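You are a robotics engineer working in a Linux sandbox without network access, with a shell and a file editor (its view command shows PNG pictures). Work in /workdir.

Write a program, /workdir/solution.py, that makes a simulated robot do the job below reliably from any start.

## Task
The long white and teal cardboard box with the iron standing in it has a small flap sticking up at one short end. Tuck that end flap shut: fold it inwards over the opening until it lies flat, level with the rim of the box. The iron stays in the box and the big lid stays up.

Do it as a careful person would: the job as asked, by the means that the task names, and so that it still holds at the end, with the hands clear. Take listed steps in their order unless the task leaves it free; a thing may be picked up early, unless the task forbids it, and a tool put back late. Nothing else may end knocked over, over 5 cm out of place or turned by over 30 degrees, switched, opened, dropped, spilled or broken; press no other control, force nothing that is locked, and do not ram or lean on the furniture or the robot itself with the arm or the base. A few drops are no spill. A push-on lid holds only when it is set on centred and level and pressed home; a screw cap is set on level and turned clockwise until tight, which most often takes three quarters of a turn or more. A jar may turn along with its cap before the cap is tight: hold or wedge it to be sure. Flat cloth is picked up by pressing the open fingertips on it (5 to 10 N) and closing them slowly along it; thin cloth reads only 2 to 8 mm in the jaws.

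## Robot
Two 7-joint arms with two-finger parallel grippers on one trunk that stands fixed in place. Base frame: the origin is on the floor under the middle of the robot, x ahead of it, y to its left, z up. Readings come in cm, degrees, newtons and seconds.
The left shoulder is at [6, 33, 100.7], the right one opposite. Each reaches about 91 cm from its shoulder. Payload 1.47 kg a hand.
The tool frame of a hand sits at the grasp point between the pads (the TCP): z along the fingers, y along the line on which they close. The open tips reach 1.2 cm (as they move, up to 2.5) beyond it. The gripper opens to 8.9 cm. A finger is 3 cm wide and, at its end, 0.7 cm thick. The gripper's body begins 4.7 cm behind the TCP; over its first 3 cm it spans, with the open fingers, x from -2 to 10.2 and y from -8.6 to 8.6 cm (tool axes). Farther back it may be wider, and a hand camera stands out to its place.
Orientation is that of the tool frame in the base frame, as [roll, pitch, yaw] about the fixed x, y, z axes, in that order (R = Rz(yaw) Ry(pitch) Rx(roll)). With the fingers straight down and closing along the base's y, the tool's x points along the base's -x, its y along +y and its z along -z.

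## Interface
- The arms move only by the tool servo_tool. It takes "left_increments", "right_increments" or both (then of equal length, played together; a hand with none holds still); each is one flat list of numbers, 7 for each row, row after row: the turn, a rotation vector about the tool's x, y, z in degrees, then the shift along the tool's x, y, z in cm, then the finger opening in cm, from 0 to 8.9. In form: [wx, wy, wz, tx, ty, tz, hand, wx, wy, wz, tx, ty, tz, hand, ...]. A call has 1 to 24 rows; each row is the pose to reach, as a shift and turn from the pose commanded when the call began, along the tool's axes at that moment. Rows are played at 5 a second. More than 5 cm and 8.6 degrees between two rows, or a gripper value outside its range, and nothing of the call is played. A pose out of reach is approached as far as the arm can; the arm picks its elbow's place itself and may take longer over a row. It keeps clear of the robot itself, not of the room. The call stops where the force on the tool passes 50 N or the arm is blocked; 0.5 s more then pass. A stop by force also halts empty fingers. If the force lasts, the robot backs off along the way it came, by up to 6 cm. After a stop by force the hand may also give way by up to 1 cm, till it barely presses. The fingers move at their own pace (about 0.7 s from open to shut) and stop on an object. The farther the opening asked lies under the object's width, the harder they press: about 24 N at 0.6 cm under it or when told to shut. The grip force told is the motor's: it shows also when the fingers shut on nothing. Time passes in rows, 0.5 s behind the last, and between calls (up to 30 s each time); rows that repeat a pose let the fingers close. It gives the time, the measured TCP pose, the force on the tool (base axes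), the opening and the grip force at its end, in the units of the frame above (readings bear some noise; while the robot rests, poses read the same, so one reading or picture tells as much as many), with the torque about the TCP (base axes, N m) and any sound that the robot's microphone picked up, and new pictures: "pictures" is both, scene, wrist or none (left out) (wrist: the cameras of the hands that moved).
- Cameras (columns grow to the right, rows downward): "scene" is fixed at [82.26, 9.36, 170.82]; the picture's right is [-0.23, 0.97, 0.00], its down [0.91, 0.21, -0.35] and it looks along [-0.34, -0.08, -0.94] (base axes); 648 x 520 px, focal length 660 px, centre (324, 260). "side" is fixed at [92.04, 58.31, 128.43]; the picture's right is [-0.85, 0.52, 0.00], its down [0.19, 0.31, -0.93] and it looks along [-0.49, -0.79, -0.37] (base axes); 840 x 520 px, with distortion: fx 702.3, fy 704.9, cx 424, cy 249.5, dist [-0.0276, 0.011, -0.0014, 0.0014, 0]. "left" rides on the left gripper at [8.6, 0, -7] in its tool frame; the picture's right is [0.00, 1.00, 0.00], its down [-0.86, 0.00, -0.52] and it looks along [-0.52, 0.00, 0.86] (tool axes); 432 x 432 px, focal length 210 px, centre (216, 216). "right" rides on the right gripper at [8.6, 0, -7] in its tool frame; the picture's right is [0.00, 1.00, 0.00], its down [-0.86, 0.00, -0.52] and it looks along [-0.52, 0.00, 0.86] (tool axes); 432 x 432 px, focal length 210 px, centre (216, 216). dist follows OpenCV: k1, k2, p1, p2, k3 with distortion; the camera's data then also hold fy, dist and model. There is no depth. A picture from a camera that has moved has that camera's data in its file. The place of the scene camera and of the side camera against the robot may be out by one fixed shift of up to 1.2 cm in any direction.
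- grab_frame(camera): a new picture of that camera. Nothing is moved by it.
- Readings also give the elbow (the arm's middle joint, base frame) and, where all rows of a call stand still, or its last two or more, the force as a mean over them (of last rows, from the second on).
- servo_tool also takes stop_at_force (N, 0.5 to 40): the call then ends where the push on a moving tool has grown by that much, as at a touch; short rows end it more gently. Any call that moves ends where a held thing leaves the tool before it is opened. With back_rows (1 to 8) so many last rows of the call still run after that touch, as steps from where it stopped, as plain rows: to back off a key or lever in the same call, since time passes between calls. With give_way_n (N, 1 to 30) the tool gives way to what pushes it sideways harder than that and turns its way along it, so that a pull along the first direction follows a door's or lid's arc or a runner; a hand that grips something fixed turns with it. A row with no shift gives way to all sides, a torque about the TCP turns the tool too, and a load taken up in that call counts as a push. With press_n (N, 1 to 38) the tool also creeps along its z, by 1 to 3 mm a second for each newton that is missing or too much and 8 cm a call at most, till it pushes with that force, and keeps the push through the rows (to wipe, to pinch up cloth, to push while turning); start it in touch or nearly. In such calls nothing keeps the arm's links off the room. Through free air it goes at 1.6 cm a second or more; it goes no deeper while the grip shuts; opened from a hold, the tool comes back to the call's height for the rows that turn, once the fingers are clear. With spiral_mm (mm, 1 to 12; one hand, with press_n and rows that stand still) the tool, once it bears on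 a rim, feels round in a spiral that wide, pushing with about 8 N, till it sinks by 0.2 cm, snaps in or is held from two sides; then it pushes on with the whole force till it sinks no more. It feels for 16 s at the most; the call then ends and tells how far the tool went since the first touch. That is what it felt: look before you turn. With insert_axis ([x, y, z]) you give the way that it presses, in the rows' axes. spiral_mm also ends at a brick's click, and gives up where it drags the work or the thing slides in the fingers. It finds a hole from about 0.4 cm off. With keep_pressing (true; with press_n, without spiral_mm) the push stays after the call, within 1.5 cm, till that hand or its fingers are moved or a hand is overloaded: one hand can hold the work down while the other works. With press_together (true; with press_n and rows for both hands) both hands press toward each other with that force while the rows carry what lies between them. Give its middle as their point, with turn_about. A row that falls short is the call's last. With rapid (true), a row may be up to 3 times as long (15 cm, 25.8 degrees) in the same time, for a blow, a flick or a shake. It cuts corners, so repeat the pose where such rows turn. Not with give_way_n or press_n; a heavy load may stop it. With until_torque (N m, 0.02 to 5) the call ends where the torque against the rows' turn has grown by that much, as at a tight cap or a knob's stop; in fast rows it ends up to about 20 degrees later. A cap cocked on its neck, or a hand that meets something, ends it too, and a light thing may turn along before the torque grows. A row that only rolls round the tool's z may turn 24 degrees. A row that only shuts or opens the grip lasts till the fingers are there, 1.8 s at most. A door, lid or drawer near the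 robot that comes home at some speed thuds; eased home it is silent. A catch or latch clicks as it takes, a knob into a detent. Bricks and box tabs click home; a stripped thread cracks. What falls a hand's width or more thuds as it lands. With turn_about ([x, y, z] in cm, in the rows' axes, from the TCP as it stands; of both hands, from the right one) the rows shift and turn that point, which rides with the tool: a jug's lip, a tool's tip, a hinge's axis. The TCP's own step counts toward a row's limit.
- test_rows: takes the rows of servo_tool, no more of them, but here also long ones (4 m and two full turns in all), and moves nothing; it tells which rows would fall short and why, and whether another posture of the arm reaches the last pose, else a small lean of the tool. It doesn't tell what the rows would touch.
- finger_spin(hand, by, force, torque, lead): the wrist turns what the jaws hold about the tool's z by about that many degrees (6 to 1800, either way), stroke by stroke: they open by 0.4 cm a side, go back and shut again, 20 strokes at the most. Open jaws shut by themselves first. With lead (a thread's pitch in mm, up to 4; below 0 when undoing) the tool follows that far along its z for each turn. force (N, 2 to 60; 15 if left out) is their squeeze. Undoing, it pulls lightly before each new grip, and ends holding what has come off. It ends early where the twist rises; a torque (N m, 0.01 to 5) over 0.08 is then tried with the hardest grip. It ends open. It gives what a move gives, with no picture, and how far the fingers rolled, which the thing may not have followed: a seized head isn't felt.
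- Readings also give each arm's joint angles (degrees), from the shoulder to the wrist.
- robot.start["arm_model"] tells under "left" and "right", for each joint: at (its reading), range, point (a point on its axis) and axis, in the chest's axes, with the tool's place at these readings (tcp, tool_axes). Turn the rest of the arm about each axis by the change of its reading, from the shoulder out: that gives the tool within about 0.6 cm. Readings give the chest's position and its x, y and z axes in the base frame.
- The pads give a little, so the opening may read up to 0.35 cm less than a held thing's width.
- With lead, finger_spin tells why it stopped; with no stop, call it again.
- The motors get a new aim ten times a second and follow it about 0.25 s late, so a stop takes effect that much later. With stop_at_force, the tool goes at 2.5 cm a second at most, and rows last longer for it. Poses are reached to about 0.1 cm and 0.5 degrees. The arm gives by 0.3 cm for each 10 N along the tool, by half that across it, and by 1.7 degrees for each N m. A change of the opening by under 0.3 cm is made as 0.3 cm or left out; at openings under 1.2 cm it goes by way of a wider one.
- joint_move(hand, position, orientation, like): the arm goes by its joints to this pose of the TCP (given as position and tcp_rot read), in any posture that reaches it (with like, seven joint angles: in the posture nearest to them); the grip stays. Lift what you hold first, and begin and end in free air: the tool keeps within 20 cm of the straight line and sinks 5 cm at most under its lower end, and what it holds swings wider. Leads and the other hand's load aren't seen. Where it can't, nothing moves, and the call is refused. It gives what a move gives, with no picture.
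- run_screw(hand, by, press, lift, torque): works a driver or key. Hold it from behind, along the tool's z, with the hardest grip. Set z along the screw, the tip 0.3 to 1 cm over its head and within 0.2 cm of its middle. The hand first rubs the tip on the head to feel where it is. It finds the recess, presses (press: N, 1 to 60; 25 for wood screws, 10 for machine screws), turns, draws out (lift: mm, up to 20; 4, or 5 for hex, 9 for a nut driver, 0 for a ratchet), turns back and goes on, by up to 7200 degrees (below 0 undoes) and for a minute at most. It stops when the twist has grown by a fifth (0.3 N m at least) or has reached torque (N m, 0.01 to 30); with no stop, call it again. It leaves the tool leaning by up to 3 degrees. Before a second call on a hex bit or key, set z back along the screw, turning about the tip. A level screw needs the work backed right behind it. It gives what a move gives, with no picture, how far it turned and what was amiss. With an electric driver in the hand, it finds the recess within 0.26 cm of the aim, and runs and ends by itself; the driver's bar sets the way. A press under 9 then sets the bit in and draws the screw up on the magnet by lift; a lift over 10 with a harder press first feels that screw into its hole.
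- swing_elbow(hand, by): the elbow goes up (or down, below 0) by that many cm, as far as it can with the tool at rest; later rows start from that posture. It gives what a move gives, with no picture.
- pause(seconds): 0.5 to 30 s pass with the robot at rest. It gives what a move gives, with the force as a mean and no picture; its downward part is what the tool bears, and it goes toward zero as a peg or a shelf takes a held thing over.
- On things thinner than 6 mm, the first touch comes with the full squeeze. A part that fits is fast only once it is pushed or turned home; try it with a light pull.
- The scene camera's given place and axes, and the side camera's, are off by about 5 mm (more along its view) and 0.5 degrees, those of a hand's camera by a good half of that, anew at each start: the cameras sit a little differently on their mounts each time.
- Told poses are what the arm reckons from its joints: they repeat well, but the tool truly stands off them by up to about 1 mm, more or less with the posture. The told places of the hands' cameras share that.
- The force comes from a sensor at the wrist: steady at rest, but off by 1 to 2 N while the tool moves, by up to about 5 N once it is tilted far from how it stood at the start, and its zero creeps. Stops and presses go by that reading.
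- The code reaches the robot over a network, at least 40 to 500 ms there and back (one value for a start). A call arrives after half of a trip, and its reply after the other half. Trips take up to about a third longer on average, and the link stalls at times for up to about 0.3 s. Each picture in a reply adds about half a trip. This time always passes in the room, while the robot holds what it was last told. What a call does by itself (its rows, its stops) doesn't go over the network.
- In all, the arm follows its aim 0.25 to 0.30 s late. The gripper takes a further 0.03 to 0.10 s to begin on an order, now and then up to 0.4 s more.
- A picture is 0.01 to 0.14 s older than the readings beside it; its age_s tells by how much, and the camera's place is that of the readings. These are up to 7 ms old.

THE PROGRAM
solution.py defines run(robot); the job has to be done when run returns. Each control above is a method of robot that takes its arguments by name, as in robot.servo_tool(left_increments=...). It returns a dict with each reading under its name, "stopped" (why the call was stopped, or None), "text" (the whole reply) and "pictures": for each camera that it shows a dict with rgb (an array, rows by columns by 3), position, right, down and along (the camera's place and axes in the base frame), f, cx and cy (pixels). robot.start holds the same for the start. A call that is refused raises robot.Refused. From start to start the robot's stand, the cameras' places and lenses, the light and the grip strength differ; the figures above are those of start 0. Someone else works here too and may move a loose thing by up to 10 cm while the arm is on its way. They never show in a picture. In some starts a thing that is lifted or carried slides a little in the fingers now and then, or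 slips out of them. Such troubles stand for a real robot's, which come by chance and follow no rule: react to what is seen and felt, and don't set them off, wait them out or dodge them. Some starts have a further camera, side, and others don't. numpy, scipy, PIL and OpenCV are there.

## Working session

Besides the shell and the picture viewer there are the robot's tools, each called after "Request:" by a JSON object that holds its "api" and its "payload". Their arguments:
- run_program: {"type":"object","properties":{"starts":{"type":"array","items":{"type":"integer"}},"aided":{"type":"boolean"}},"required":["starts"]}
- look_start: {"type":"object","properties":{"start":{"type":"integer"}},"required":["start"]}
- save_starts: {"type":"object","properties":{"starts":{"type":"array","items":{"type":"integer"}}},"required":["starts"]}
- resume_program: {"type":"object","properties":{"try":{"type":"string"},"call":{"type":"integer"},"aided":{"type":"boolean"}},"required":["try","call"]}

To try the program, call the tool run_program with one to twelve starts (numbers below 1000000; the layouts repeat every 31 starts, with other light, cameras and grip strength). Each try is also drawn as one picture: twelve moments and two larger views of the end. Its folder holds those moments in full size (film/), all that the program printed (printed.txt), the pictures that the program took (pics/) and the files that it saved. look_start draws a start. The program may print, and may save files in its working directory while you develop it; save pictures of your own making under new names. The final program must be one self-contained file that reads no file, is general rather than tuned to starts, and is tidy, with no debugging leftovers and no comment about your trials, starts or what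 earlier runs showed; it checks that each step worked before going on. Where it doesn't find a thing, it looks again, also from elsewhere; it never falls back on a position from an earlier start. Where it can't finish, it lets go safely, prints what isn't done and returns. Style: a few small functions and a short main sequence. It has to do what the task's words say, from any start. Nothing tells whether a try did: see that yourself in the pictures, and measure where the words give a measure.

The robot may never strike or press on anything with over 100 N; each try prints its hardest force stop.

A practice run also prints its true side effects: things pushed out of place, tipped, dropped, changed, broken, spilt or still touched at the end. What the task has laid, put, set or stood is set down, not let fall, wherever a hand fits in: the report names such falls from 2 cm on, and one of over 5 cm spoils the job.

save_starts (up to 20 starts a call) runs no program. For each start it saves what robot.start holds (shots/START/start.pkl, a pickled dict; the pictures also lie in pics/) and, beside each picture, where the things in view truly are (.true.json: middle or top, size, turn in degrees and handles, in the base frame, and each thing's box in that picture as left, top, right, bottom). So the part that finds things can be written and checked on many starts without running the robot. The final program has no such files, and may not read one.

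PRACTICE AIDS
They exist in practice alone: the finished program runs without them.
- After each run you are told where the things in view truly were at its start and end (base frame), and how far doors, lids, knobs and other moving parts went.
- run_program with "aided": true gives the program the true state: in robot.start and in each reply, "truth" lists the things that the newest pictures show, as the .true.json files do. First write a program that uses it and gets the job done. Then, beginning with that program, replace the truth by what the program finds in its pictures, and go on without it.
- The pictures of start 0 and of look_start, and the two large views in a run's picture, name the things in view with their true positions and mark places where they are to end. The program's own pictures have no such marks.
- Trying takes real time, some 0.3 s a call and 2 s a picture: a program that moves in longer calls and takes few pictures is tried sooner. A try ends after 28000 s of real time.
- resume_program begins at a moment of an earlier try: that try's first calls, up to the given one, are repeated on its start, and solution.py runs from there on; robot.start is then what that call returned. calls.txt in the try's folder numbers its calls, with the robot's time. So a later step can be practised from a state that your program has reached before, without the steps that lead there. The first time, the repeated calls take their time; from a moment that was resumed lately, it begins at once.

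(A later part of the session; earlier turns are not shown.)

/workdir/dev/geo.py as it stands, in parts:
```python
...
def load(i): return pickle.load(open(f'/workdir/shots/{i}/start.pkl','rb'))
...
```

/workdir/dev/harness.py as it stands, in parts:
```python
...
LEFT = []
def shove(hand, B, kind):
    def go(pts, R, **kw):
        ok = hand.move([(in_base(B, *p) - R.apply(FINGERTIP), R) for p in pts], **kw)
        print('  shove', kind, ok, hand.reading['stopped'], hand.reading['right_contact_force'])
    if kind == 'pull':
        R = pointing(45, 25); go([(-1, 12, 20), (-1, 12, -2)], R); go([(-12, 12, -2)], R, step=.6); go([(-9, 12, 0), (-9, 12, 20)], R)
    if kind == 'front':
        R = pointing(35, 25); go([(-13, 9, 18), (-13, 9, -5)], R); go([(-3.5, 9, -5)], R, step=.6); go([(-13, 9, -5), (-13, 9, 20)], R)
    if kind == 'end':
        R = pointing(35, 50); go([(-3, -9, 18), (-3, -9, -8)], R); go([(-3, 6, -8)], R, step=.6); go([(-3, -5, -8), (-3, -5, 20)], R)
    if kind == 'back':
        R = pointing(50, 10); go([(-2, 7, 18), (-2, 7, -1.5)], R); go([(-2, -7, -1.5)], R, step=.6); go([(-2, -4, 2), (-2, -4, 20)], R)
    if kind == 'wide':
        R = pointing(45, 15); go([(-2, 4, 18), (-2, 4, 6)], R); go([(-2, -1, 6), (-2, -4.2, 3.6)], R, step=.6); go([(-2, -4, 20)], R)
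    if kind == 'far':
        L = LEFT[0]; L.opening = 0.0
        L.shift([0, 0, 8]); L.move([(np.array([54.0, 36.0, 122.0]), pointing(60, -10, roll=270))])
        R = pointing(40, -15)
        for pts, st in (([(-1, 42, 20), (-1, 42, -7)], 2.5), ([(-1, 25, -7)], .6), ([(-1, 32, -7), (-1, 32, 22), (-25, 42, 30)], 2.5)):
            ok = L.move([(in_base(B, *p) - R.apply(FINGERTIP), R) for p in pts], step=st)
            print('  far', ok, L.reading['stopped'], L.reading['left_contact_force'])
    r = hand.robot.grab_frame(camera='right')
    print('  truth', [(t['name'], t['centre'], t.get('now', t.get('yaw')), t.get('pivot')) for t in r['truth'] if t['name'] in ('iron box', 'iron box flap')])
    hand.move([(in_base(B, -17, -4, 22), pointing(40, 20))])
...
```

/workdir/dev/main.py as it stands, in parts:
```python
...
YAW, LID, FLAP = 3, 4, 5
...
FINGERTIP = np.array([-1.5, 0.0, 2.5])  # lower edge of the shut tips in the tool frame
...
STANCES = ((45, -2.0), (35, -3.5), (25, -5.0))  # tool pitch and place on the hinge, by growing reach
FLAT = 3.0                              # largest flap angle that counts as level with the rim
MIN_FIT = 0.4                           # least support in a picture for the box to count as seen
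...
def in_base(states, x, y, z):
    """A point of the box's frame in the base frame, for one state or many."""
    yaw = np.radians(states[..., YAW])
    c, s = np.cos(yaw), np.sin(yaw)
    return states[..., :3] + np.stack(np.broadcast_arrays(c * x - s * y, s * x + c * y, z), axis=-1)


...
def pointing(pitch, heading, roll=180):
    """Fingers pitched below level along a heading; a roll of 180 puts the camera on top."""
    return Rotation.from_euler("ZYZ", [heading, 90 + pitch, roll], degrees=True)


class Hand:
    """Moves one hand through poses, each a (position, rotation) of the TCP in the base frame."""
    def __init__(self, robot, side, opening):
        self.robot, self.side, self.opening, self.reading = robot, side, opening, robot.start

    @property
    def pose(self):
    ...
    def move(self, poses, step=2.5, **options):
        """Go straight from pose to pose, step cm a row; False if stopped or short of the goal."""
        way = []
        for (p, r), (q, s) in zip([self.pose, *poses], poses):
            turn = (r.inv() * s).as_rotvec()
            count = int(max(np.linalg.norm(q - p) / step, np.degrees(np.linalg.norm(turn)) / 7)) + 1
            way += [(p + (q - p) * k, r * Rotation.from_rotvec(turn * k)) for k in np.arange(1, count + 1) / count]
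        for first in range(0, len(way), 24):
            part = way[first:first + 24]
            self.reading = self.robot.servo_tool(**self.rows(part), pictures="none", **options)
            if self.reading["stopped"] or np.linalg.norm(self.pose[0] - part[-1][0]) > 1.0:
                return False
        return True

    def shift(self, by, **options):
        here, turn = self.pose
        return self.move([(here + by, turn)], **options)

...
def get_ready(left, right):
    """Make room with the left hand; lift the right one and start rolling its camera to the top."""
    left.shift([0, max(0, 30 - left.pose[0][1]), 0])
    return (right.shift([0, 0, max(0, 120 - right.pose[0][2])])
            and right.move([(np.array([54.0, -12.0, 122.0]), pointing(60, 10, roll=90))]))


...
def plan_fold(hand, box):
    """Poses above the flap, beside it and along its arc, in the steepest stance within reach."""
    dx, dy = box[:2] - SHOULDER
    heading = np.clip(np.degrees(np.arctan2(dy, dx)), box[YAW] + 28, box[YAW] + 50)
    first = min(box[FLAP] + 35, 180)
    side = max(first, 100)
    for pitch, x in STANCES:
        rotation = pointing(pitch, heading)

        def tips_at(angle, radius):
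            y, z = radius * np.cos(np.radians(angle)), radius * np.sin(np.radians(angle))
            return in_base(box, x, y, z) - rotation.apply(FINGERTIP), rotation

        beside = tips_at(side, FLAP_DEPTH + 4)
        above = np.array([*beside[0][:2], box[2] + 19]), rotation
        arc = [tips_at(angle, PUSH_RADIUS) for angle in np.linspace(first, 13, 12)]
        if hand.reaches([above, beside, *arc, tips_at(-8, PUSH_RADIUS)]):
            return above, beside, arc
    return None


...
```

Request:
{"api": "run_program", "payload": {"starts": [7], "aided": true}}

```text
start 7: the program ran to its end; ended at 23 s after 60 calls; force stops 0; side effects: none; picture: runs/012_start7/film.png
truly, at the start (base frame, cm): iron box flap middle [85.0, -8.0, 94.5], turned to 110.0 degrees (shut 0.0, open 150.0)
truly, at the end (base frame, cm): iron box flap middle [85.0, -8.0, 94.5], turned to 110.0 degrees (shut 0.0, open 150.0); iron box lid middle [94.1, 10.0, 97.7], turned to 100.0 degrees (shut 0.0, open 110.0); ironing board middle [84.4, -13.6, 74.3], turned -90.0 degrees; iron box middle [85.0, 10.0, 83.3], turned -90.0 degrees; iron dial middle [84.8, 19.4, 86.7], turned to 180.0 degrees (shut 0.0, open 180.0); cordless iron middle [84.8, 19.4, 90.4], turned 19.0 degrees; clothes peg jaw middle [85.4, -32.4, 77.1], turned to -0.0 degrees (shut 0.0, open 18.0); clothes peg middle [85.7, -33.2, 77.1], turned 35.0 degrees; clothes peg jaw middle [86.8, -34.0, 78.1], turned to -0.0 degrees (shut 0.0, open 18.0); clothes peg middle [86.4, -34.8, 78.1], turned -13.0 degrees; clothes peg middle [86.2, -33.9, 77.1], turned -145.0 degrees
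truly, parts that move: iron box flap turns from 0 (shut) to 150 (open) degrees: 110 at the start, 110 to 110 on the way, 110 at the end; iron box lid turns from 0 (shut) to 110 (open) degrees: 100 at the start, 100 to 100 on the way, 100 at the end; iron dial turns from 0 (shut) to 180 (open) degrees: 180 at the start, 180 to 180 on the way, 180 at the end; clothes peg jaw turns from 0 (shut) to 18 (open) degrees: -0 at the start, -0 to -0 on the way, -0 at the end; clothes peg jaw turns from 0 (shut) to 18 (open) degrees: -0 at the start, -0 to -0 on the way, -0 at the end
95 -6.4 [0, 0, 1, 1, 1]
95 -1.4 [0, 0, 0, 1, 1]
92 5.6 [0, 0, 0, 0, 0]
85 8.6 [0, 1, 1, 1, 1]
90 -1.4 [0, 1, 1, 1, 1]
92 -13.4 [0, 1, 1, 1, 1]
85 -16.4 [1, 1, 1, 1, 1]
70 -1.4 [1, 1, 1, 1, 1]
73 5.6 [1, 1, 1, 1, 1]
80 8.6 [1, 1, 1, 1, 1]
75 -12 [1, 1, 1, 1, 1]
```

```bash
cd /workdir && sed -i 's/^STANCES = .*/STANCES = ((45, -2.0), (35, -3.5), (25, -5.0), (15, -5.5))  # tool pitch and place on the hinge, by growing reach/' dev/main.py && cp dev/main.py solution.py && cat >> solution.py <<'EOF'


def run(robot):
    from PIL import Image
    left, right = Hand(robot, "left", 8.9), Hand(robot, "right", 0.0)
    get_ready(left, right)
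    right.move([(np.array([60., -12, 122]), pointing(40, 15))])
    for n, (hx, hy) in enumerate(((95, -6.4), (92, -13.4), (85, -16.4), (78, -13.4))):
        B = np.array([hx, hy, 90.3, 0, 100, 110.])
        right.move([(in_base(B, -17, -4, 20), pointing(40, 20))])
        above, beside, arc = plan_fold(right, B)
        ok = right.move([above]), right.move([beside], stop_at_force=6), right.move(arc[:1], stop_at_force=6)
        r = right.reading
        print(hx, hy, ok, r['stopped'], r['right_position'], r['right_elbow'], r['right_joint angles'])
        for cam in ('side', 'scene'):
            Image.fromarray(robot.grab_frame(camera=cam)['pictures'][cam]['rgb']).save(f'dbg_{cam}_{n}.png')
        right.move([beside, above])
EOF
```

```text
(no output)
```

Request:
{"api": "run_program", "payload": {"starts": [7], "aided": true}}

```text
start 7: the program ran to its end; ended at 77 s after 39 calls; force stops 0; side effects: none; picture: runs/013_start7/film.png
truly, at the start (base frame, cm): iron box flap middle [85.0, -8.0, 94.5], turned to 110.0 degrees (shut 0.0, open 150.0)
truly, at the end (base frame, cm): iron box flap middle [85.0, -7.9, 94.5], turned to 109.0 degrees (shut 0.0, open 150.0); clothes peg jaw middle [86.8, -34.0, 78.1], turned to -0.0 degrees (shut 0.0, open 18.0); clothes peg jaw middle [85.4, -32.4, 77.1], turned to -0.0 degrees (shut 0.0, open 18.0); clothes peg middle [86.4, -34.8, 78.1], turned -13.0 degrees; clothes peg middle [85.7, -33.2, 77.1], turned 35.0 degrees; clothes peg middle [86.2, -33.9, 77.1], turned -145.0 degrees; clothes peg jaw middle [86.5, -34.8, 77.1], turned to -0.0 degrees (shut 0.0, open 18.0); clothes peg jaw middle [87.5, -35.3, 77.1], turned to -0.0 degrees (shut 0.0, open 18.0); clothes peg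 middle [87.8, -36.2, 77.1], turned 34.0 degrees; ironing board middle [84.4, -13.6, 74.3], turned -90.0 degrees; clothes peg jaw middle [87.3, -40.0, 77.1], turned to -0.0 degrees (shut 0.0, open 18.0); clothes peg jaw middle [93.7, -31.9, 77.1], turned to -0.0 degrees (shut 0.0, open 18.0); clothes peg middle [94.3, -34.4, 78.1], turned -29.0 degrees; clothes peg jaw middle [94.9, -33.8, 78.1], turned to -0.0 degrees (shut 0.0, open 18.0); clothes peg jaw middle [88.0, -42.1, 78.1], turned to -0.0 degrees (shut 0.0, open 18.0); clothes peg middle [87.2, -42.5, 78.1], turned -47.0 degrees
truly, parts that move: iron box flap turns from 0 (shut) to 150 (open) degrees: 110 at the start, 109 to 110 on the way, 109 at the end; iron box lid turns from 0 (shut) to 110 (open) degrees: 100 at the start, 100 to 100 on the way, 100 at the end; iron dial turns from 0 (shut) to 180 (open) degrees: 180 at the start, 180 to 180 on the way, 180 at the end; clothes peg jaw turns from 0 (shut) to 18 (open) degrees: -0 at the start, -0 to -0 on the way, -0 at the end; clothes peg jaw turns from 0 (shut) to 18 (open) degrees: -0 at the start, -0 to -0 on the way, -0 at the end; clothes peg jaw turns from 0 (shut) to 18 (open) degrees: -0 at the start, -0 to -0 on the way, -0 at the end; clothes peg jaw turns from 0 (shut) to 18 (open) degrees: -0 at the start, -0 to -0 on the way, -0 at the end; clothes peg jaw turns from 0 (shut) to 18 (open) degrees: -0 at the start, -0 to -0 on the way, -0 at the end
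95 -6.4 (True, True, True) None [88.55, -12.46, 96.45] [33.3, -31.5, 112.61] [-2.8, 57.8, 32.6, 66.3, 32.6, -2.4, -61.7]
92 -13.4 (True, True, True) None [87.38, -19.26, 96.69] [31.41, -32.4, 116.19] [-2.2, 48.8, 17.8, 70.6, 33.2, 12.5, -54.0]
85 -16.4 (True, True, True) None [82.35, -22.08, 96.84] [28.0, -32.6, 120.78] [-1.7, 37.5, 11.2, 82.8, 28.6, 20.4, -46.8]
78 -13.4 (True, True, True) None [75.33, -19.09, 96.85] [23.0, -31.21, 125.12] [2.7, 24.9, 10.3, 102.0, 38.0, 12.7, -51.8]
```

```bash
cd /workdir && python3 -c "
from PIL import Image
m=Image.new('RGB',(1200,1040))
for k in range(4): m.paste(Image.open(f'runs/013_start7/dbg_side_{k}.png').crop((0,0,600,520)),(600*(k%2),520*(k//2)))
m.save('dev/m.png')"
```

```text
(no output)
```

View /workdir/dev/m.png

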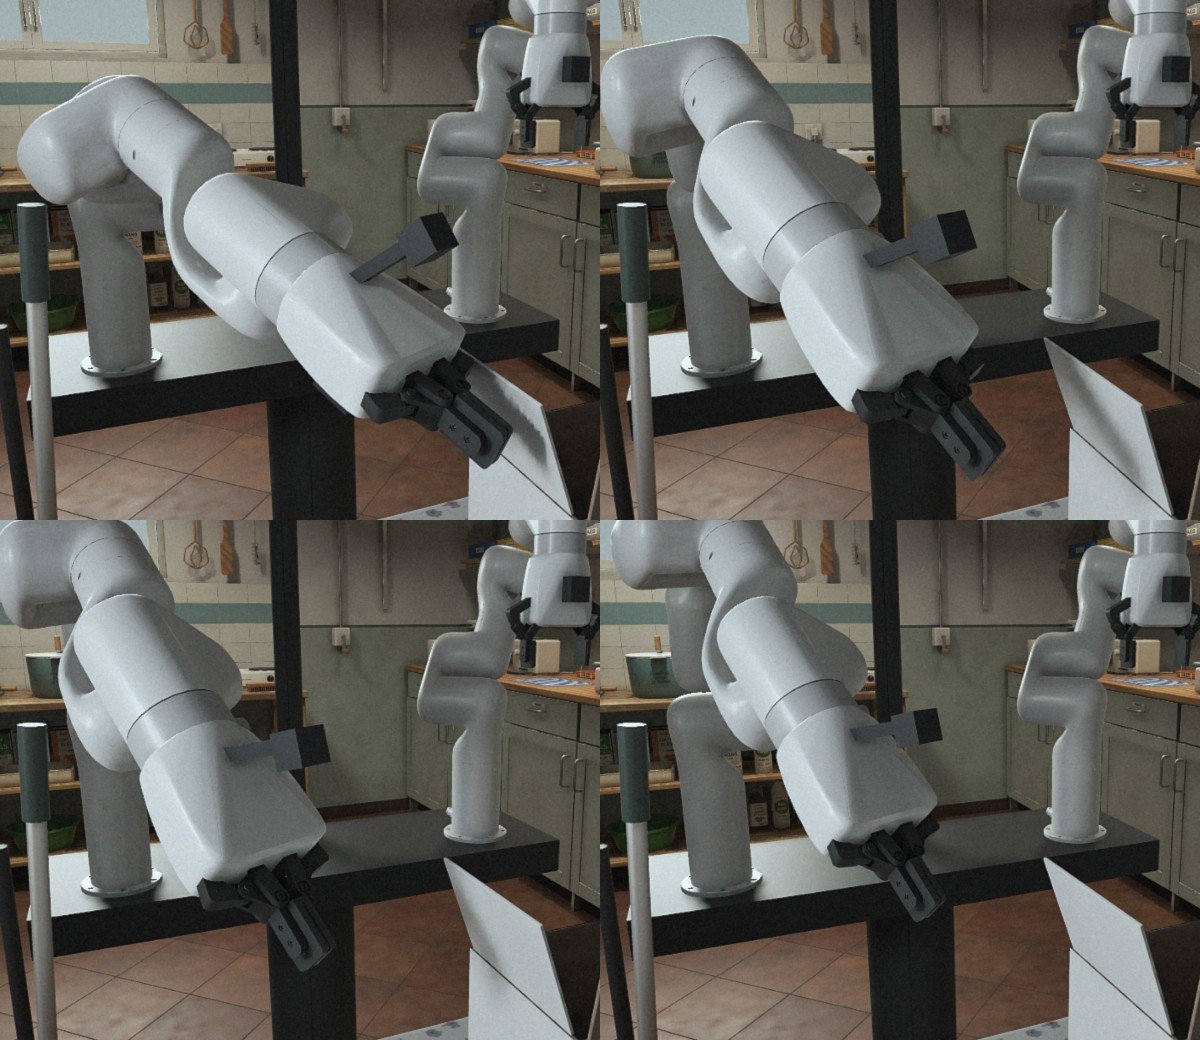

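```bash
cd /workdir && cat dev/main.py dev/harness.py > solution.py && echo "CASES={(80,-1):('pull','mid'),(85,-6):('front','pre'),(85,-1):('front','pre')}" >> solution.py && cat >> solution.py <<'EOF'
_move = Hand.move
_n = [0]
def _dbg(self, poses, step=2.5, **o):
    ok = _move(self, poses, step, **o)
    if self.side == 'right' and o.get('stop_at_force'):
        r = self.reading
        print('  move', _n[0], ok, r['stopped'], np.round(r['right_position'], 1), 'elbow', r['right_elbow'])
        from PIL import Image
        Image.fromarray(self.robot.grab_frame(camera='side')['pictures']['side']['rgb']).save(f'dbg_side_{_n[0]}.png')
        _n[0] += 1
    return ok
Hand.move = _dbg
EOF
```

```text
(no output)
```

Request:
{"api": "run_program", "payload": {"starts": [6,7,8], "aided": true}}

```text
start 6: the program ran to its end; ended at 84 s after 41 calls; force stops 0; side effects: none; picture: runs/014_start6/film.png
truly, at the start (base frame, cm): iron box flap middle [80.0, -3.0, 94.5], turned to 110.0 degrees (shut 0.0, open 150.0)
truly, at the end (base frame, cm): iron box flap middle [80.0, 3.1, 90.4], turned to -0.0 degrees (shut 0.0, open 150.0); iron box lid middle [89.1, 15.0, 97.7], turned to 100.1 degrees (shut 0.0, open 110.0); ironing board middle [79.4, -8.6, 74.3], turned -90.0 degrees; iron box middle [80.0, 15.0, 83.3], turned -90.0 degrees; iron dial middle [79.8, 24.4, 86.7], turned to 180.0 degrees (shut 0.0, open 180.0); cordless iron middle [79.8, 24.4, 90.4], turned 19.0 degrees; clothes peg jaw middle [80.4, -27.4, 77.1], turned to -0.0 degrees (shut 0.0, open 18.0); clothes peg middle [80.7, -28.2, 77.1], turned 35.0 degrees; clothes peg jaw middle [81.8, -28.9, 78.1], turned to -0.0 degrees (shut 0.0, open 18.0); clothes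 peg middle [81.4, -29.7, 78.1], turned -13.0 degrees; clothes peg middle [81.2, -28.9, 77.1], turned -145.0 degrees
truly, parts that move: iron box flap turns from 0 (shut) to 150 (open) degrees: 110 at the start, -0 to 110 on the way, -0 at the end; iron box lid turns from 0 (shut) to 110 (open) degrees: 100 at the start, 100 to 100.1 on the way, 100.1 at the end; iron dial turns from 0 (shut) to 180 (open) degrees: 180 at the start, 180 to 180 on the way, 180 at the end; clothes peg jaw turns from 0 (shut) to 18 (open) degrees: -0 at the start, -0 to -0 on the way, -0 at the end; clothes peg jaw turns from 0 (shut) to 18 (open) degrees: -0 at the start, -0 to -0 on the way, -0 at the end; clothes peg jaw turns from 0 (shut) to 18 (open) degrees: -0 at the start, -0 to -0 on the way, -0 at the end; wide desk drawer slides from 0 (shut) to 400 (open) mm: 0 at the start, 0 to 0 on the way, 0 at the end; clothes peg jaw turns from 0 (shut) to 18 (open) degrees: -0 at the start, -0 to -0 on the way, -0 at the end
The flap stands at 109 degrees, its hinge at [79.5 -1.3 90.2].
  shove pull False None [0.1, 0.1, 0.2]
  shove pull True None [0.1, -0.1, 0.1]
  shove pull True None [0.1, 0.5, 0.0]
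  truth [('iron box flap', [80.0, -3.0, 94.5], 110.0, [80.0, -1.4, 90.3]), ('iron box', [80.0, 15.0, 83.3], -90.0, None)]
  pitch 45.0 box [ 7.95e+01 -1.30e+00  9.02e+01 -1.00e-01  1.00e+02  1.09e+02]
  move 0 True None [ 76.9 -12.1 100.7] elbow [23.59, -28.6, 124.31]
  move 1 True None [76.9  4.7 94.5] elbow [26.41, -19.69, 117.8]
  move 2 False stopped in row 4 (right hand): the force on the tool changed by as much as was asked; the commanded pose now lies on the row's line, as far along as the tool got [76.9  4.7 93.2] elbow [26.7, -19.7, 117.4]
press ended +0.23 cm from the rim
Done: the flap lies at 0 degrees, the lid stands at 100.

start 7: the program ran to its end; ended at 141 s after 78 calls; force stops 0; side effects: none; picture: runs/014_start7/film.png
truly, at the start (base frame, cm): iron box flap middle [85.0, -8.0, 94.5], turned to 110.0 degrees (shut 0.0, open 150.0)
truly, at the end (base frame, cm): iron box flap middle [91.8, -2.0, 90.4], turned to -0.0 degrees (shut 0.0, open 150.0); iron box lid middle [98.1, 11.6, 97.7], turned to 100.1 degrees (shut 0.0, open 110.0); ironing board middle [84.4, -13.6, 74.3], turned -90.0 degrees; iron box middle [89.2, 9.6, 83.3], turned -77.0 degrees; clothes peg jaw middle [85.4, -32.4, 77.1], turned to -0.0 degrees (shut 0.0, open 18.0); clothes peg jaw middle [86.8, -34.0, 78.1], turned to -0.0 degrees (shut 0.0, open 18.0); clothes peg middle [85.7, -33.2, 77.1], turned 35.0 degrees; clothes peg middle [86.4, -34.8, 78.1], turned -13.0 degrees; clothes peg middle [86.2, -33.9, 77.1], turned -145.0 degrees; clothes peg jaw middle [86.5, -34.8, 77.1], turned to -0.0 degrees (shut 0.0, open 18.0); clothes peg jaw middle [87.5, -35.3, 77.1], turned to -0.0 degrees (shut 0.0, open 18.0); iron dial middle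 [87.0, 18.8, 86.7], turned to 180.0 degrees (shut 0.0, open 180.0); clothes peg jaw middle [93.7, -31.9, 77.1], turned to -0.0 degrees (shut 0.0, open 18.0); clothes peg middle [87.8, -36.2, 77.1], turned 34.0 degrees; clothes peg middle [93.9, -32.8, 77.1], turned 27.0 degrees; clothes peg jaw middle [94.9, -33.8, 78.1], turned to -0.0 degrees (shut 0.0, open 18.0)
truly, parts that move: iron box flap turns from 0 (shut) to 150 (open) degrees: 110 at the start, -0 to 110 on the way, -0 at the end; iron dial turns from 0 (shut) to 180 (open) degrees: 180 at the start, 180 to 180 on the way, 180 at the end; iron box lid turns from 0 (shut) to 110 (open) degrees: 100 at the start, 100 to 100.1 on the way, 100.1 at the end; wide desk drawer slides from 0 (shut) to 400 (open) mm: 0 at the start, 0 to 0 on the way, 0 at the end; clothes peg jaw turns from 0 (shut) to 18 (open) degrees: -0 at the start, -0 to -0 on the way, -0 at the end; clothes peg jaw turns from 0 (shut) to 18 (open) degrees: -0 at the start, -0 to -0 on the way, -0 at the end; clothes peg jaw turns from 0 (shut) to 18 (open) degrees: -0 at the start, -0 to -0 on the way, -0 at the end; clothes peg jaw turns from 0 (shut) to 18 (open) degrees: -0 at the start, -0 to -0 on the way, -0 at the end
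  shove front True None [0.2, -0.3, 0.0]
  shove front True None [-3.2, -2.4, 0.5]
  shove front True None [-0.1, -0.2, 0.1]
  truth [('iron box flap', [93.1, -7.9, 94.5], 110.0, [92.8, -6.4, 90.3]), ('iron box', [89.2, 9.6, 83.3], -77.0, None)]
The flap stands at 113 degrees, its hinge at [92.7 -6.  90.1].
  pitch 25.0 box [ 92.7  -6.   90.1  12.7 101.  113.2]
  move 0 True None [ 89.1 -19.1  99.4] elbow [33.19, -39.62, 110.79]
  move 1 False stopped in row 12 (right hand): the arm was blocked (forearm on something outside); the commanded pose is now the measured one [ 88.7 -15.  100. ] elbow [33.51, -37.79, 111.1]
Looking again: the flap did not give way.
The flap stands at 113 degrees, its hinge at [92.7 -6.  90.1].
  pitch 25.0 box [ 92.7  -6.   90.1  12.8 101.  112.8]
  move 2 True None [ 89.1 -19.1  99.4] elbow [33.13, -38.8, 111.6]
  move 3 False stopped in row 16 (right hand): the arm was blocked (forearm on something outside); the commanded pose is now the measured one [86.  -4.4 99.4] elbow [33.33, -31.9, 112.61]
Looking again: the flap did not give way.
The flap stands at 56 degrees, its hinge at [92.5 -6.2 90.1].
  pitch 35.0 box [ 92.5  -6.2  90.1  12.4 101.   56.2]
  move 4 True None [ 88.9 -10.  105.7] elbow [33.99, -30.1, 110.4]
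  move 5 True None [86.9 -1.5 94.3] elbow [34.21, -27.7, 108.61]
  move 6 False stopped in row 24 (right hand): the force on the tool changed by as much as was asked; the commanded pose now lies on the row's line, as far along as the tool got [86.9 -1.5 93. ] elbow [34.4, -27.8, 108.12]
press ended +0.22 cm from the rim
Done: the flap lies at 0 degrees, the lid stands at 100.

start 8: the program ran to its end; ended at 188 s after 115 calls; force stops 0; side effects: none; picture: runs/014_start8/film.png
truly, at the start (base frame, cm): iron box flap middle [85.0, -3.0, 94.5], turned to 110.0 degrees (shut 0.0, open 150.0)
truly, at the end (base frame, cm): iron box flap middle [91.8, 3.0, 90.4], turned to -0.0 degrees (shut 0.0, open 150.0); iron box lid middle [98.1, 16.6, 97.7], turned to 100.1 degrees (shut 0.0, open 110.0); ironing board middle [84.4, -8.6, 74.3], turned -90.0 degrees; iron box middle [89.2, 14.6, 83.3], turned -77.0 degrees; clothes peg jaw middle [85.4, -27.4, 77.1], turned to -0.0 degrees (shut 0.0, open 18.0); clothes peg jaw middle [86.8, -29.0, 78.1], turned to -0.0 degrees (shut 0.0, open 18.0); clothes peg middle [85.7, -28.2, 77.1], turned 35.0 degrees; clothes peg middle [86.4, -29.8, 78.1], turned -13.0 degrees; clothes peg middle [86.2, -28.9, 77.1], turned -145.0 degrees; clothes peg jaw middle [86.5, -29.8, 77.1], turned to -0.0 degrees (shut 0.0, open 18.0); iron dial middle [87.0, 23.8, 86.7], turned to 180.0 degrees (shut 0.0, open 180.0); clothes peg jaw middle [87.5, -30.3, 77.1], turned to -0.0 degrees (shut 0.0, open 18.0); clothes peg jaw middle [93.7, -26.9, 77.1], turned to -0.0 degrees (shut 0.0, open 18.0); clothes peg middle [87.8, -31.2, 77.1], turned 34.0 degrees; clothes peg middle [93.9, -27.8, 77.1], turned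 27.0 degrees; clothes peg jaw middle [94.9, -28.8, 78.1], turned to -0.0 degrees (shut 0.0, open 18.0)
truly, parts that move: iron box flap turns from 0 (shut) to 150 (open) degrees: 110 at the start, -0 to 110 on the way, -0 at the end; iron dial turns from 0 (shut) to 180 (open) degrees: 180 at the start, 180 to 180 on the way, 180 at the end; iron box lid turns from 0 (shut) to 110 (open) degrees: 100 at the start, 100 to 100.1 on the way, 100.1 at the end; wide desk drawer slides from 0 (shut) to 400 (open) mm: 0 at the start, 0 to 0 on the way, 0 at the end; clothes peg jaw turns from 0 (shut) to 18 (open) degrees: -0 at the start, -0 to -0 on the way, -0 at the end; clothes peg jaw turns from 0 (shut) to 18 (open) degrees: -0 at the start, -0 to -0 on the way, -0 at the end; clothes peg jaw turns from 0 (shut) to 18 (open) degrees: -0 at the start, -0 to -0 on the way, -0 at the end; clothes peg jaw turns from 0 (shut) to 18 (open) degrees: -0 at the start, -0 to -0 on the way, -0 at the end
  shove front True None [-0.4, -0.2, 0.7]
  shove front True None [-4.0, -2.2, 0.4]
  shove front True None [-0.3, 0.6, 0.2]
  truth [('iron box flap', [93.1, -2.9, 94.5], 110.0, [92.8, -1.4, 90.3]), ('iron box', [89.2, 14.6, 83.3], -77.0, None)]
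The flap stands at 113 degrees, its hinge at [93.  -0.8 90.2].
  pitch 25.0 box [ 93.   -0.8  90.2  12.6 100.8 113.4]
  move 0 True None [ 89.3 -13.8  99.5] elbow [33.89, -36.02, 110.69]
  move 1 False stopped in row 14 (right hand): the arm was blocked (forearm on something outside); the commanded pose is now the measured one [88.8 -9.3 99.7] elbow [34.11, -33.49, 110.51]
Looking again: the flap did not give way.
The flap stands at 114 degrees, its hinge at [93.  -0.8 90.2].
  pitch 25.0 box [ 93.   -0.8  90.2  12.4 100.5 113.6]
  move 2 True None [ 89.2 -13.8  99.3] elbow [33.81, -35.52, 111.09]
  move 3 False stopped in row 19 (right hand): the arm was blocked (forearm on something outside); the commanded pose is now the measured one [85.9  1.5 99.4] elbow [33.39, -27.09, 110.8]
Looking again: the flap did not give way.
The flap stands at 38 degrees, its hinge at [92.8 -1.3 90.5].
  pitch 25.0 box [92.8 -1.3 90.5 12.1 99.2 38.4]
  move 4 True None [ 87.1  -5.7 105.5] elbow [32.5, -30.72, 114.08]
  move 5 False stopped in row 22 (right hand): the arm was blocked (forearm on something outside); the commanded pose is now the measured one [ 86.4  -1.  100.8] elbow [33.28, -28.61, 111.8]
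Looking again: the flap did not give way.
The flap stands at 44 degrees, its hinge at [92.8 -0.7 90.2].
  pitch 25.0 box [ 92.8  -0.7  90.2  12.1 101.5  43.6]
  move 6 True None [ 87.2  -5.  105.5] elbow [32.51, -29.79, 114.0]
  move 7 False stopped in row 23 (right hand): the arm was blocked (forearm on something outside); the commanded pose is now the measured one [ 86.4  -0.2 100.6] elbow [33.19, -27.71, 111.61]
Looking again: the flap did not give way.
The flap stands at 43 degrees, its hinge at [92.8 -0.7 90.2].
  pitch 25.0 box [ 92.8  -0.7  90.2  12.1 101.2  43.4]
  move 8 True None [ 87.2  -5.  105.4] elbow [32.29, -29.31, 114.12]
  move 9 True None [85.4  3.3 93.8] elbow [33.7, -25.3, 108.28]
  move 10 False stopped in row 22 (right hand): the force on the tool changed by as much as was asked; the commanded pose now lies on the row's line, as far along as the tool got [85.4  3.3 92.9] elbow [33.91, -25.29, 107.8]
press ended +0.29 cm from the rim
Done: the flap lies at 0 degrees, the lid stands at 100.
```

```bash
cd /workdir && python3 -c "
from PIL import Image
m=Image.new('RGB',(1280,1040))
for k,f in enumerate(['014_start7/dbg_side_1','014_start7/dbg_side_3','014_start8/dbg_side_1','014_start8/dbg_side_5']): m.paste(Image.open(f'runs/{f}.png').crop((0,0,640,520)),(640*(k%2),520*(k//2)))
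m.save('dev/m.png')"; python3 -c "
import pickle,json
s=pickle.load(open('/workdir/shots/8/start.pkl','rb'))
print(json.dumps(s['arm_model']['right'],default=lambda o:o.tolist()))
print([k for k in s])
"
```

```text
{"at": [68.23, -32.2, -27.59, 117.84, -14.27, 91.24, -135.94], "range": [[-175.0, 175.0], [-116.0, 118.0], [-175.0, 175.0], [-3.0, 181.0], [-175.0, 175.0], [-95.0, 178.0], [-175.0, 175.0]], "point": [[6.0, -33.0, 0.0], [6.0, -33.0, 0.0], [0.21, -47.5, 24.79], [3.93, -44.75, 27.27], [29.75, -22.43, 35.55], [29.75, -22.43, 35.55], [35.21, -17.14, 25.86]], "axis": [[0.0, 0.0, 1.0], [-0.9287, 0.3708, 0.0], [-0.1976, -0.4949, 0.8462], [-0.6778, 0.6926, 0.2468], [0.7185, 0.6951, 0.0225], [-0.6953, 0.7187, 0.0004], [0.0003, 0.0008, -1.0]], "slides": [false, false, false, false, false, false, false], "tcp": [35.22, -17.13, 10.88], "tool_axes": [[-1.0, 0.0001, -0.0003], [0.0001, 1.0, 0.0008], [0.0003, 0.0008, -1.0]]}
['stopped', 'text', 'clock', 'left_position', 'left_tcp_rot', 'left_contact_force', 'left_wrist_torque', 'left_width', 'left_grip_force', 'left_joint angles', 'left_elbow', 'right_position', 'right_tcp_rot', 'right_contact_force', 'right_wrist_torque', 'right_width', 'right_grip_force', 'right_joint angles', 'right_elbow', 'chest position', 'chest axes', 'pictures', 'arm_model']
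```

View /workdir/dev/m.png

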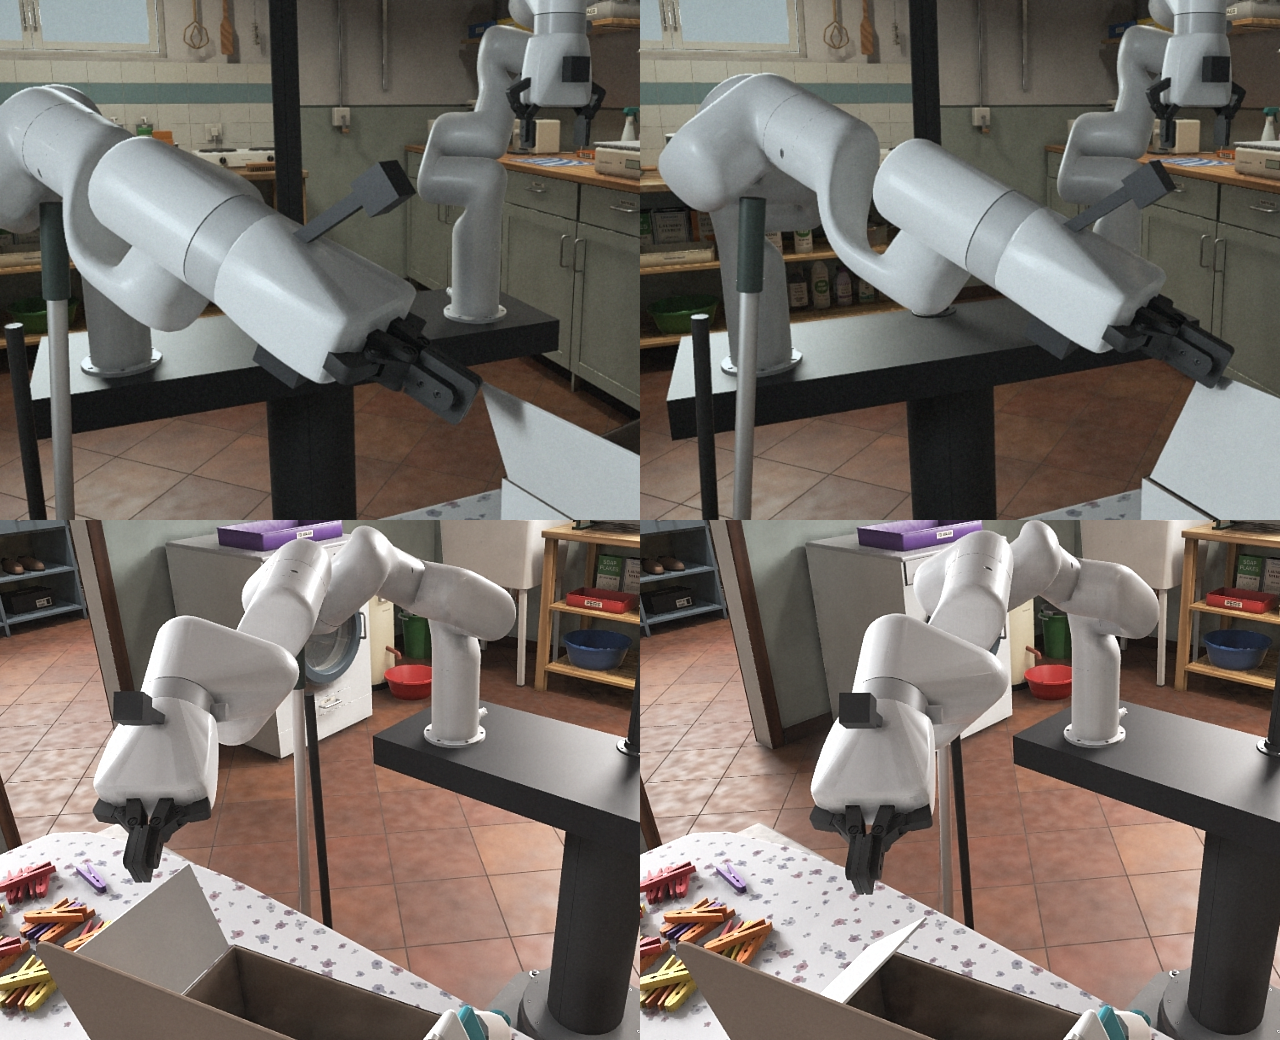

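```bash
cd /workdir && cp dev/main.py dev/v2.py && python3 - <<'EOF'
s=open('dev/main.py').read()
old=[l for l in s.splitlines() if l.startswith('STANCES')][0]
s=s.replace(old,"""# By growing reach: the tool's pitch, the tips' place along the hinge and the least slant to the flap.
# The lower the wrist, the less it may swing out to the side.
STANCES = ((45, -2.0, 28), (35, -4.0, 10), (25, -5.0, 0), (15, -5.5, 0))""")
s=s.replace("""    heading = np.clip(np.degrees(np.arctan2(dy, dx)), box[YAW] + 28, box[YAW] + 50)
""","""    bearing = np.degrees(np.arctan2(dy, dx))
""")
s=s.replace("""    for pitch, x in STANCES:
        rotation = pointing(pitch, heading)
""","""    for pitch, x, slant in STANCES:
        heading = np.clip(bearing, box[YAW] + slant, box[YAW] + 50)
        rotation = pointing(pitch, heading - TUCK_IN * hand.bumps)
""")
s=s.replace("""        self.robot, self.side, self.opening, self.reading = robot, side, opening, robot.start
""","""        self.robot, self.side, self.opening, self.reading = robot, side, opening, robot.start
        self.bumps = 0
""")
s=s.replace("""            if self.reading["stopped"] or np.linalg""","""            self.bumps += "blocked" in (self.reading["stopped"] or "")
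            if self.reading["stopped"] or np.linalg""")
s=s.replace("FLAT = 3.0 ","TUCK_IN = 12                            # how far the forearm is turned in after each bump of the arm\nFLAT = 3.0 ")
open('dev/main.py','w').write(s)
h=open('dev/harness.py').read()
h=h.replace("    r = hand.robot.grab_frame(camera='right')\n",
"""    if kind in ('away', 'toward'):
        L = LEFT[0]; L.opening = 0.0
        L.shift([0, 0, 8]); L.move([(np.array([54.0, 36.0, 122.0]), pointing(60, -10, roll=270))])
        R = pointing(25, -8)
        seq = (([(-16, 21, 24), (-14, 21, -5)], 2.5), ([(2.0, 21, -5)], .6), ([(-12, 21, -5), (-14, 21, 22), (-25, 42, 30)], 2.5))
        if kind == 'toward':
            R = pointing(45, -8)
            seq = (([(-4, 13, 24), (-4, 13, -1.5)], 2.5), ([(-12, 13, -1.5)], .6), ([(-10, 13, 1), (-14, 13, 22), (-25, 42, 30)], 2.5))
        for pts, st in seq:
            ok = L.move([(in_base(B, *p) - R.apply(FINGERTIP), R) for p in pts], step=st)
            print('  left', ok, L.reading['stopped'], L.reading['left_contact_force'])
    r = hand.robot.grab_frame(camera='right')
""")
h+='''

_move = Hand.move
_n = [0]
def _dbg(self, poses, step=2.5, **o):
    ok = _move(self, poses, step, **o)
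    if self.side == 'right' and o.get('stop_at_force'):
        r = self.reading
        print('  move', _n[0], ok, (r['stopped'] or '')[:90], np.round(r['right_position'], 1), 'elbow', r['right_elbow'])
        from PIL import Image
        Image.fromarray(self.robot.grab_frame(camera='side')['pictures']['side']['rgb']).save(f'dbg_side_{_n[0]}.png')
        _n[0] += 1
    return ok
Hand.move = _dbg
'''
open('dev/harness.py','w').write(h)
EOF
diff dev/v2.py dev/main.py; cat dev/main.py dev/harness.py > solution.py && echo "CASES={(80,-1):('toward','pre'),(85,-6):('front','pre'),(85,-1):('front','pre')}" >> solution.py
```

```text
27c27,30
< STANCES = ((45, -2.0), (35, -3.5), (25, -5.0), (15, -5.5))  # tool pitch and place on the hinge, by growing reach
---
> # By growing reach: the tool's pitch, the tips' place along the hinge and the least slant to the flap.
> # The lower the wrist, the less it may swing out to the side.
> STANCES = ((45, -2.0, 28), (35, -4.0, 10), (25, -5.0, 0), (15, -5.5, 0))
> TUCK_IN = 12                            # how far the forearm is turned in after each bump of the arm
169a173
>         self.bumps = 0
194a199
>             self.bumps += "blocked" in (self.reading["stopped"] or "")
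244c249
<     heading = np.clip(np.degrees(np.arctan2(dy, dx)), box[YAW] + 28, box[YAW] + 50)
---
>     bearing = np.degrees(np.arctan2(dy, dx))
247,248c252,254
<     for pitch, x in STANCES:
<         rotation = pointing(pitch, heading)
---
>     for pitch, x, slant in STANCES:
>         heading = np.clip(bearing, box[YAW] + slant, box[YAW] + 50)
>         rotation = pointing(pitch, heading - TUCK_IN * hand.bumps)
```

Request:
{"api": "run_program", "payload": {"starts": [6,7,8], "aided": true}}

```text
start 6: the program ran to its end; ended at 88 s after 43 calls; force stops 0; side effects: none; picture: runs/015_start6/film.png
truly, at the start (base frame, cm): iron box flap middle [80.0, -3.0, 94.5], turned to 110.0 degrees (shut 0.0, open 150.0)
truly, at the end (base frame, cm): iron box flap middle [72.4, 2.2, 90.4], turned to -0.0 degrees (shut 0.0, open 150.0); iron box lid middle [84.1, 11.5, 97.7], turned to 100.1 degrees (shut 0.0, open 110.0); iron box middle [75.3, 13.7, 83.3], turned -104.0 degrees; iron dial middle [77.5, 22.9, 86.7], turned to 180.0 degrees (shut 0.0, open 180.0); cordless iron middle [77.5, 22.9, 90.4], turned 5.0 degrees; ironing board middle [79.4, -8.6, 74.3], turned -90.0 degrees
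truly, parts that move: iron box flap turns from 0 (shut) to 150 (open) degrees: 110 at the start, -0 to 110 on the way, -0 at the end; iron box lid turns from 0 (shut) to 110 (open) degrees: 100 at the start, 100 to 100.1 on the way, 100.1 at the end; iron dial turns from 0 (shut) to 180 (open) degrees: 180 at the start, 180 to 180 on the way, 180 at the end; wide desk drawer slides from 0 (shut) to 400 (open) mm: 0 at the start, 0 to 0 on the way, 0 at the end; clothes peg jaw turns from 0 (shut) to 18 (open) degrees: -0 at the start, -0 to -0 on the way, -0 at the end; clothes peg jaw turns from 0 (shut) to 18 (open) degrees: -0 at the start, -0 to -0 on the way, -0 at the end; clothes peg jaw turns from 0 (shut) to 18 (open) degrees: -0 at the start, -0 to -0 on the way, -0 at the end; clothes peg jaw turns from 0 (shut) to 18 (open) degrees: -0 at the start, -0 to -0 on the way, -0 at the end
  left True None [-0.4, -0.6, -0.7]
  left True None [5.2, 1.3, 3.3]
  left True None [0.4, -0.7, -0.7]
  truth [('iron box flap', [70.8, -3.7, 94.5], 110.0, [71.2, -2.1, 90.3])]
The flap stands at 111 degrees, its hinge at [70.8 -1.8 90. ].
  pitch 45.0 box [ 70.8  -1.8  90.  -14.3 101.8 110.8]
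  move 0 True  [ 65.6 -12.1 100.1] elbow [14.61, -28.4, 128.8]
  move 1 True  [69.9  4.4 94.3] elbow [20.41, -17.7, 121.79]
  move 2 False stopped in row 24 (right hand): the force on the tool changed by as much as was asked; the [69.9  4.4 93.2] elbow [20.71, -17.7, 121.5]
press ended +0.39 cm from the rim
Done: the flap lies at -1 degrees, the lid stands at 100.

start 7: the program ran to its end; ended at 84 s after 41 calls; force stops 0; side effects: none; picture: runs/015_start7/film.png
truly, at the start (base frame, cm): iron box flap middle [85.0, -8.0, 94.5], turned to 110.0 degrees (shut 0.0, open 150.0)
truly, at the end (base frame, cm): iron box flap middle [91.8, -2.0, 90.4], turned to -0.0 degrees (shut 0.0, open 150.0); iron box lid middle [98.1, 11.6, 97.7], turned to 100.1 degrees (shut 0.0, open 110.0); ironing board middle [84.4, -13.6, 74.3], turned -90.0 degrees; iron box middle [89.2, 9.6, 83.3], turned -77.0 degrees; clothes peg jaw middle [85.4, -32.4, 77.1], turned to -0.0 degrees (shut 0.0, open 18.0); clothes peg jaw middle [86.8, -34.0, 78.1], turned to -0.0 degrees (shut 0.0, open 18.0); clothes peg middle [85.7, -33.2, 77.1], turned 35.0 degrees; clothes peg middle [86.4, -34.8, 78.1], turned -13.0 degrees; clothes peg middle [86.2, -33.9, 77.1], turned -145.0 degrees; clothes peg jaw middle [86.5, -34.8, 77.1], turned to -0.0 degrees (shut 0.0, open 18.0); clothes peg jaw middle [87.5, -35.3, 77.1], turned to -0.0 degrees (shut 0.0, open 18.0); iron dial middle [87.0, 18.8, 86.7], turned to 180.0 degrees (shut 0.0, open 180.0); clothes peg jaw middle [93.7, -31.9, 77.1], turned to -0.0 degrees (shut 0.0, open 18.0); clothes peg middle [87.8, -36.2, 77.1], turned 34.0 degrees; clothes peg middle [93.9, -32.8, 77.1], turned 27.0 degrees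; clothes peg jaw middle [94.9, -33.8, 78.1], turned to -0.0 degrees (shut 0.0, open 18.0)
truly, parts that move: iron box flap turns from 0 (shut) to 150 (open) degrees: 110 at the start, -0 to 110 on the way, -0 at the end; iron dial turns from 0 (shut) to 180 (open) degrees: 180 at the start, 180 to 180 on the way, 180 at the end; iron box lid turns from 0 (shut) to 110 (open) degrees: 100 at the start, 100 to 100.1 on the way, 100.1 at the end; wide desk drawer slides from 0 (shut) to 400 (open) mm: 0 at the start, 0 to 0 on the way, 0 at the end; clothes peg jaw turns from 0 (shut) to 18 (open) degrees: -0 at the start, -0 to -0 on the way, -0 at the end; clothes peg jaw turns from 0 (shut) to 18 (open) degrees: -0 at the start, -0 to -0 on the way, -0 at the end; clothes peg jaw turns from 0 (shut) to 18 (open) degrees: -0 at the start, -0 to -0 on the way, -0 at the end; clothes peg jaw turns from 0 (shut) to 18 (open) degrees: -0 at the start, -0 to -0 on the way, -0 at the end
  shove front True None [0.2, -0.3, 0.0]
  shove front True None [-3.2, -2.4, 0.5]
  shove front True None [-0.1, -0.2, 0.1]
  truth [('iron box flap', [93.1, -7.9, 94.5], 110.0, [92.8, -6.4, 90.3]), ('iron box', [89.2, 9.6, 83.3], -77.0, None)]
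The flap stands at 113 degrees, its hinge at [92.7 -6.  90.1].
  pitch 35.0 box [ 92.7  -6.   90.1  12.8 101.  113. ]
  move 0 True  [ 90.1 -18.1  99.6] elbow [32.9, -33.01, 113.48]
  move 1 True  [86.4 -1.2 94.1] elbow [32.32, -23.69, 111.0]
  move 2 False stopped in row 24 (right hand): the force on the tool changed by as much as was asked; the [86.4 -1.2 93. ] elbow [32.5, -23.61, 110.49]
press ended +0.27 cm from the rim
Done: the flap lies at 1 degrees, the lid stands at 100.

start 8: the program ran to its end; ended at 87 s after 42 calls; force stops 0; side effects: none; picture: runs/015_start8/film.png
truly, at the start (base frame, cm): iron box flap middle [85.0, -3.0, 94.5], turned to 110.0 degrees (shut 0.0, open 150.0)
truly, at the end (base frame, cm): iron box flap middle [91.9, 3.0, 90.4], turned to -0.0 degrees (shut 0.0, open 150.0); iron box lid middle [98.1, 16.6, 97.7], turned to 100.1 degrees (shut 0.0, open 110.0); ironing board middle [84.4, -8.6, 74.3], turned -90.0 degrees; iron box middle [89.3, 14.6, 83.3], turned -77.0 degrees; clothes peg jaw middle [85.4, -27.4, 77.1], turned to -0.0 degrees (shut 0.0, open 18.0); clothes peg jaw middle [86.8, -29.0, 78.1], turned to -0.0 degrees (shut 0.0, open 18.0); clothes peg middle [85.7, -28.2, 77.1], turned 35.0 degrees; clothes peg middle [86.4, -29.8, 78.1], turned -13.0 degrees; clothes peg middle [86.2, -28.9, 77.1], turned -145.0 degrees; clothes peg jaw middle [86.5, -29.8, 77.1], turned to -0.0 degrees (shut 0.0, open 18.0); clothes peg jaw middle [87.5, -30.3, 77.1], turned to -0.0 degrees (shut 0.0, open 18.0); iron dial middle [87.0, 23.8, 86.7], turned to 180.0 degrees (shut 0.0, open 180.0); clothes peg jaw middle [93.7, -26.9, 77.1], turned to -0.0 degrees (shut 0.0, open 18.0);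 clothes peg middle [87.8, -31.2, 77.1], turned 34.0 degrees; clothes peg middle [93.9, -27.8, 77.1], turned 27.0 degrees; clothes peg jaw middle [94.9, -28.8, 78.1], turned to -0.0 degrees (shut 0.0, open 18.0)
truly, parts that move: iron box flap turns from 0 (shut) to 150 (open) degrees: 110 at the start, -0 to 110 on the way, -0 at the end; iron dial turns from 0 (shut) to 180 (open) degrees: 180 at the start, 180 to 180 on the way, 180 at the end; iron box lid turns from 0 (shut) to 110 (open) degrees: 100 at the start, 100 to 100.1 on the way, 100.1 at the end; wide desk drawer slides from 0 (shut) to 400 (open) mm: 0 at the start, 0 to 0 on the way, 0 at the end; clothes peg jaw turns from 0 (shut) to 18 (open) degrees: -0 at the start, -0 to -0 on the way, -0 at the end; clothes peg jaw turns from 0 (shut) to 18 (open) degrees: -0 at the start, -0 to -0 on the way, -0 at the end; clothes peg jaw turns from 0 (shut) to 18 (open) degrees: -0 at the start, -0 to -0 on the way, -0 at the end; clothes peg jaw turns from 0 (shut) to 18 (open) degrees: -0 at the start, -0 to -0 on the way, -0 at the end
  shove front True None [-0.2, 0.3, 0.6]
  shove front True None [-3.7, -1.6, 0.2]
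  shove front True None [-0.1, -0.2, 0.5]
  truth [('iron box flap', [93.3, -2.9, 94.5], 110.0, [92.9, -1.4, 90.3]), ('iron box', [89.3, 14.6, 83.3], -77.0, None)]
The flap stands at 113 degrees, its hinge at [93.1 -0.8 90.3].
  pitch 35.0 box [ 93.1  -0.8  90.3  12.6 100.5 113.4]
  move 0 True  [ 90.5 -12.9  99.8] elbow [33.51, -29.5, 111.71]
  move 1 True  [86.7  4.1 94.4] elbow [32.59, -20.71, 105.9]
  move 2 False stopped in row 6 (right hand): the force on the tool changed by as much as was asked; the  [86.7  4.  93.2] elbow [32.69, -20.83, 105.41]
press ended +0.24 cm from the rim
Done: the flap lies at 0 degrees, the lid stands at 100.
```

```bash
cd /workdir && python3 -c "
from PIL import Image
m=Image.new('RGB',(1280,1040))
for k,f in enumerate(['015_start7/dbg_side_0','015_start7/dbg_side_2','015_start8/dbg_side_0','015_start8/dbg_side_2']): m.paste(Image.open(f'runs/{f}.png').crop((0,0,640,520)),(640*(k%2),520*(k//2)))
m.save('dev/m.png')"; cat dev/main.py dev/harness.py > solution.py && echo "CASES={(80,-1):('away','mid'),(85,-6):('away','pre'),(85,-1):('away','pre')}" >> solution.py
```

```text
(no output)
```

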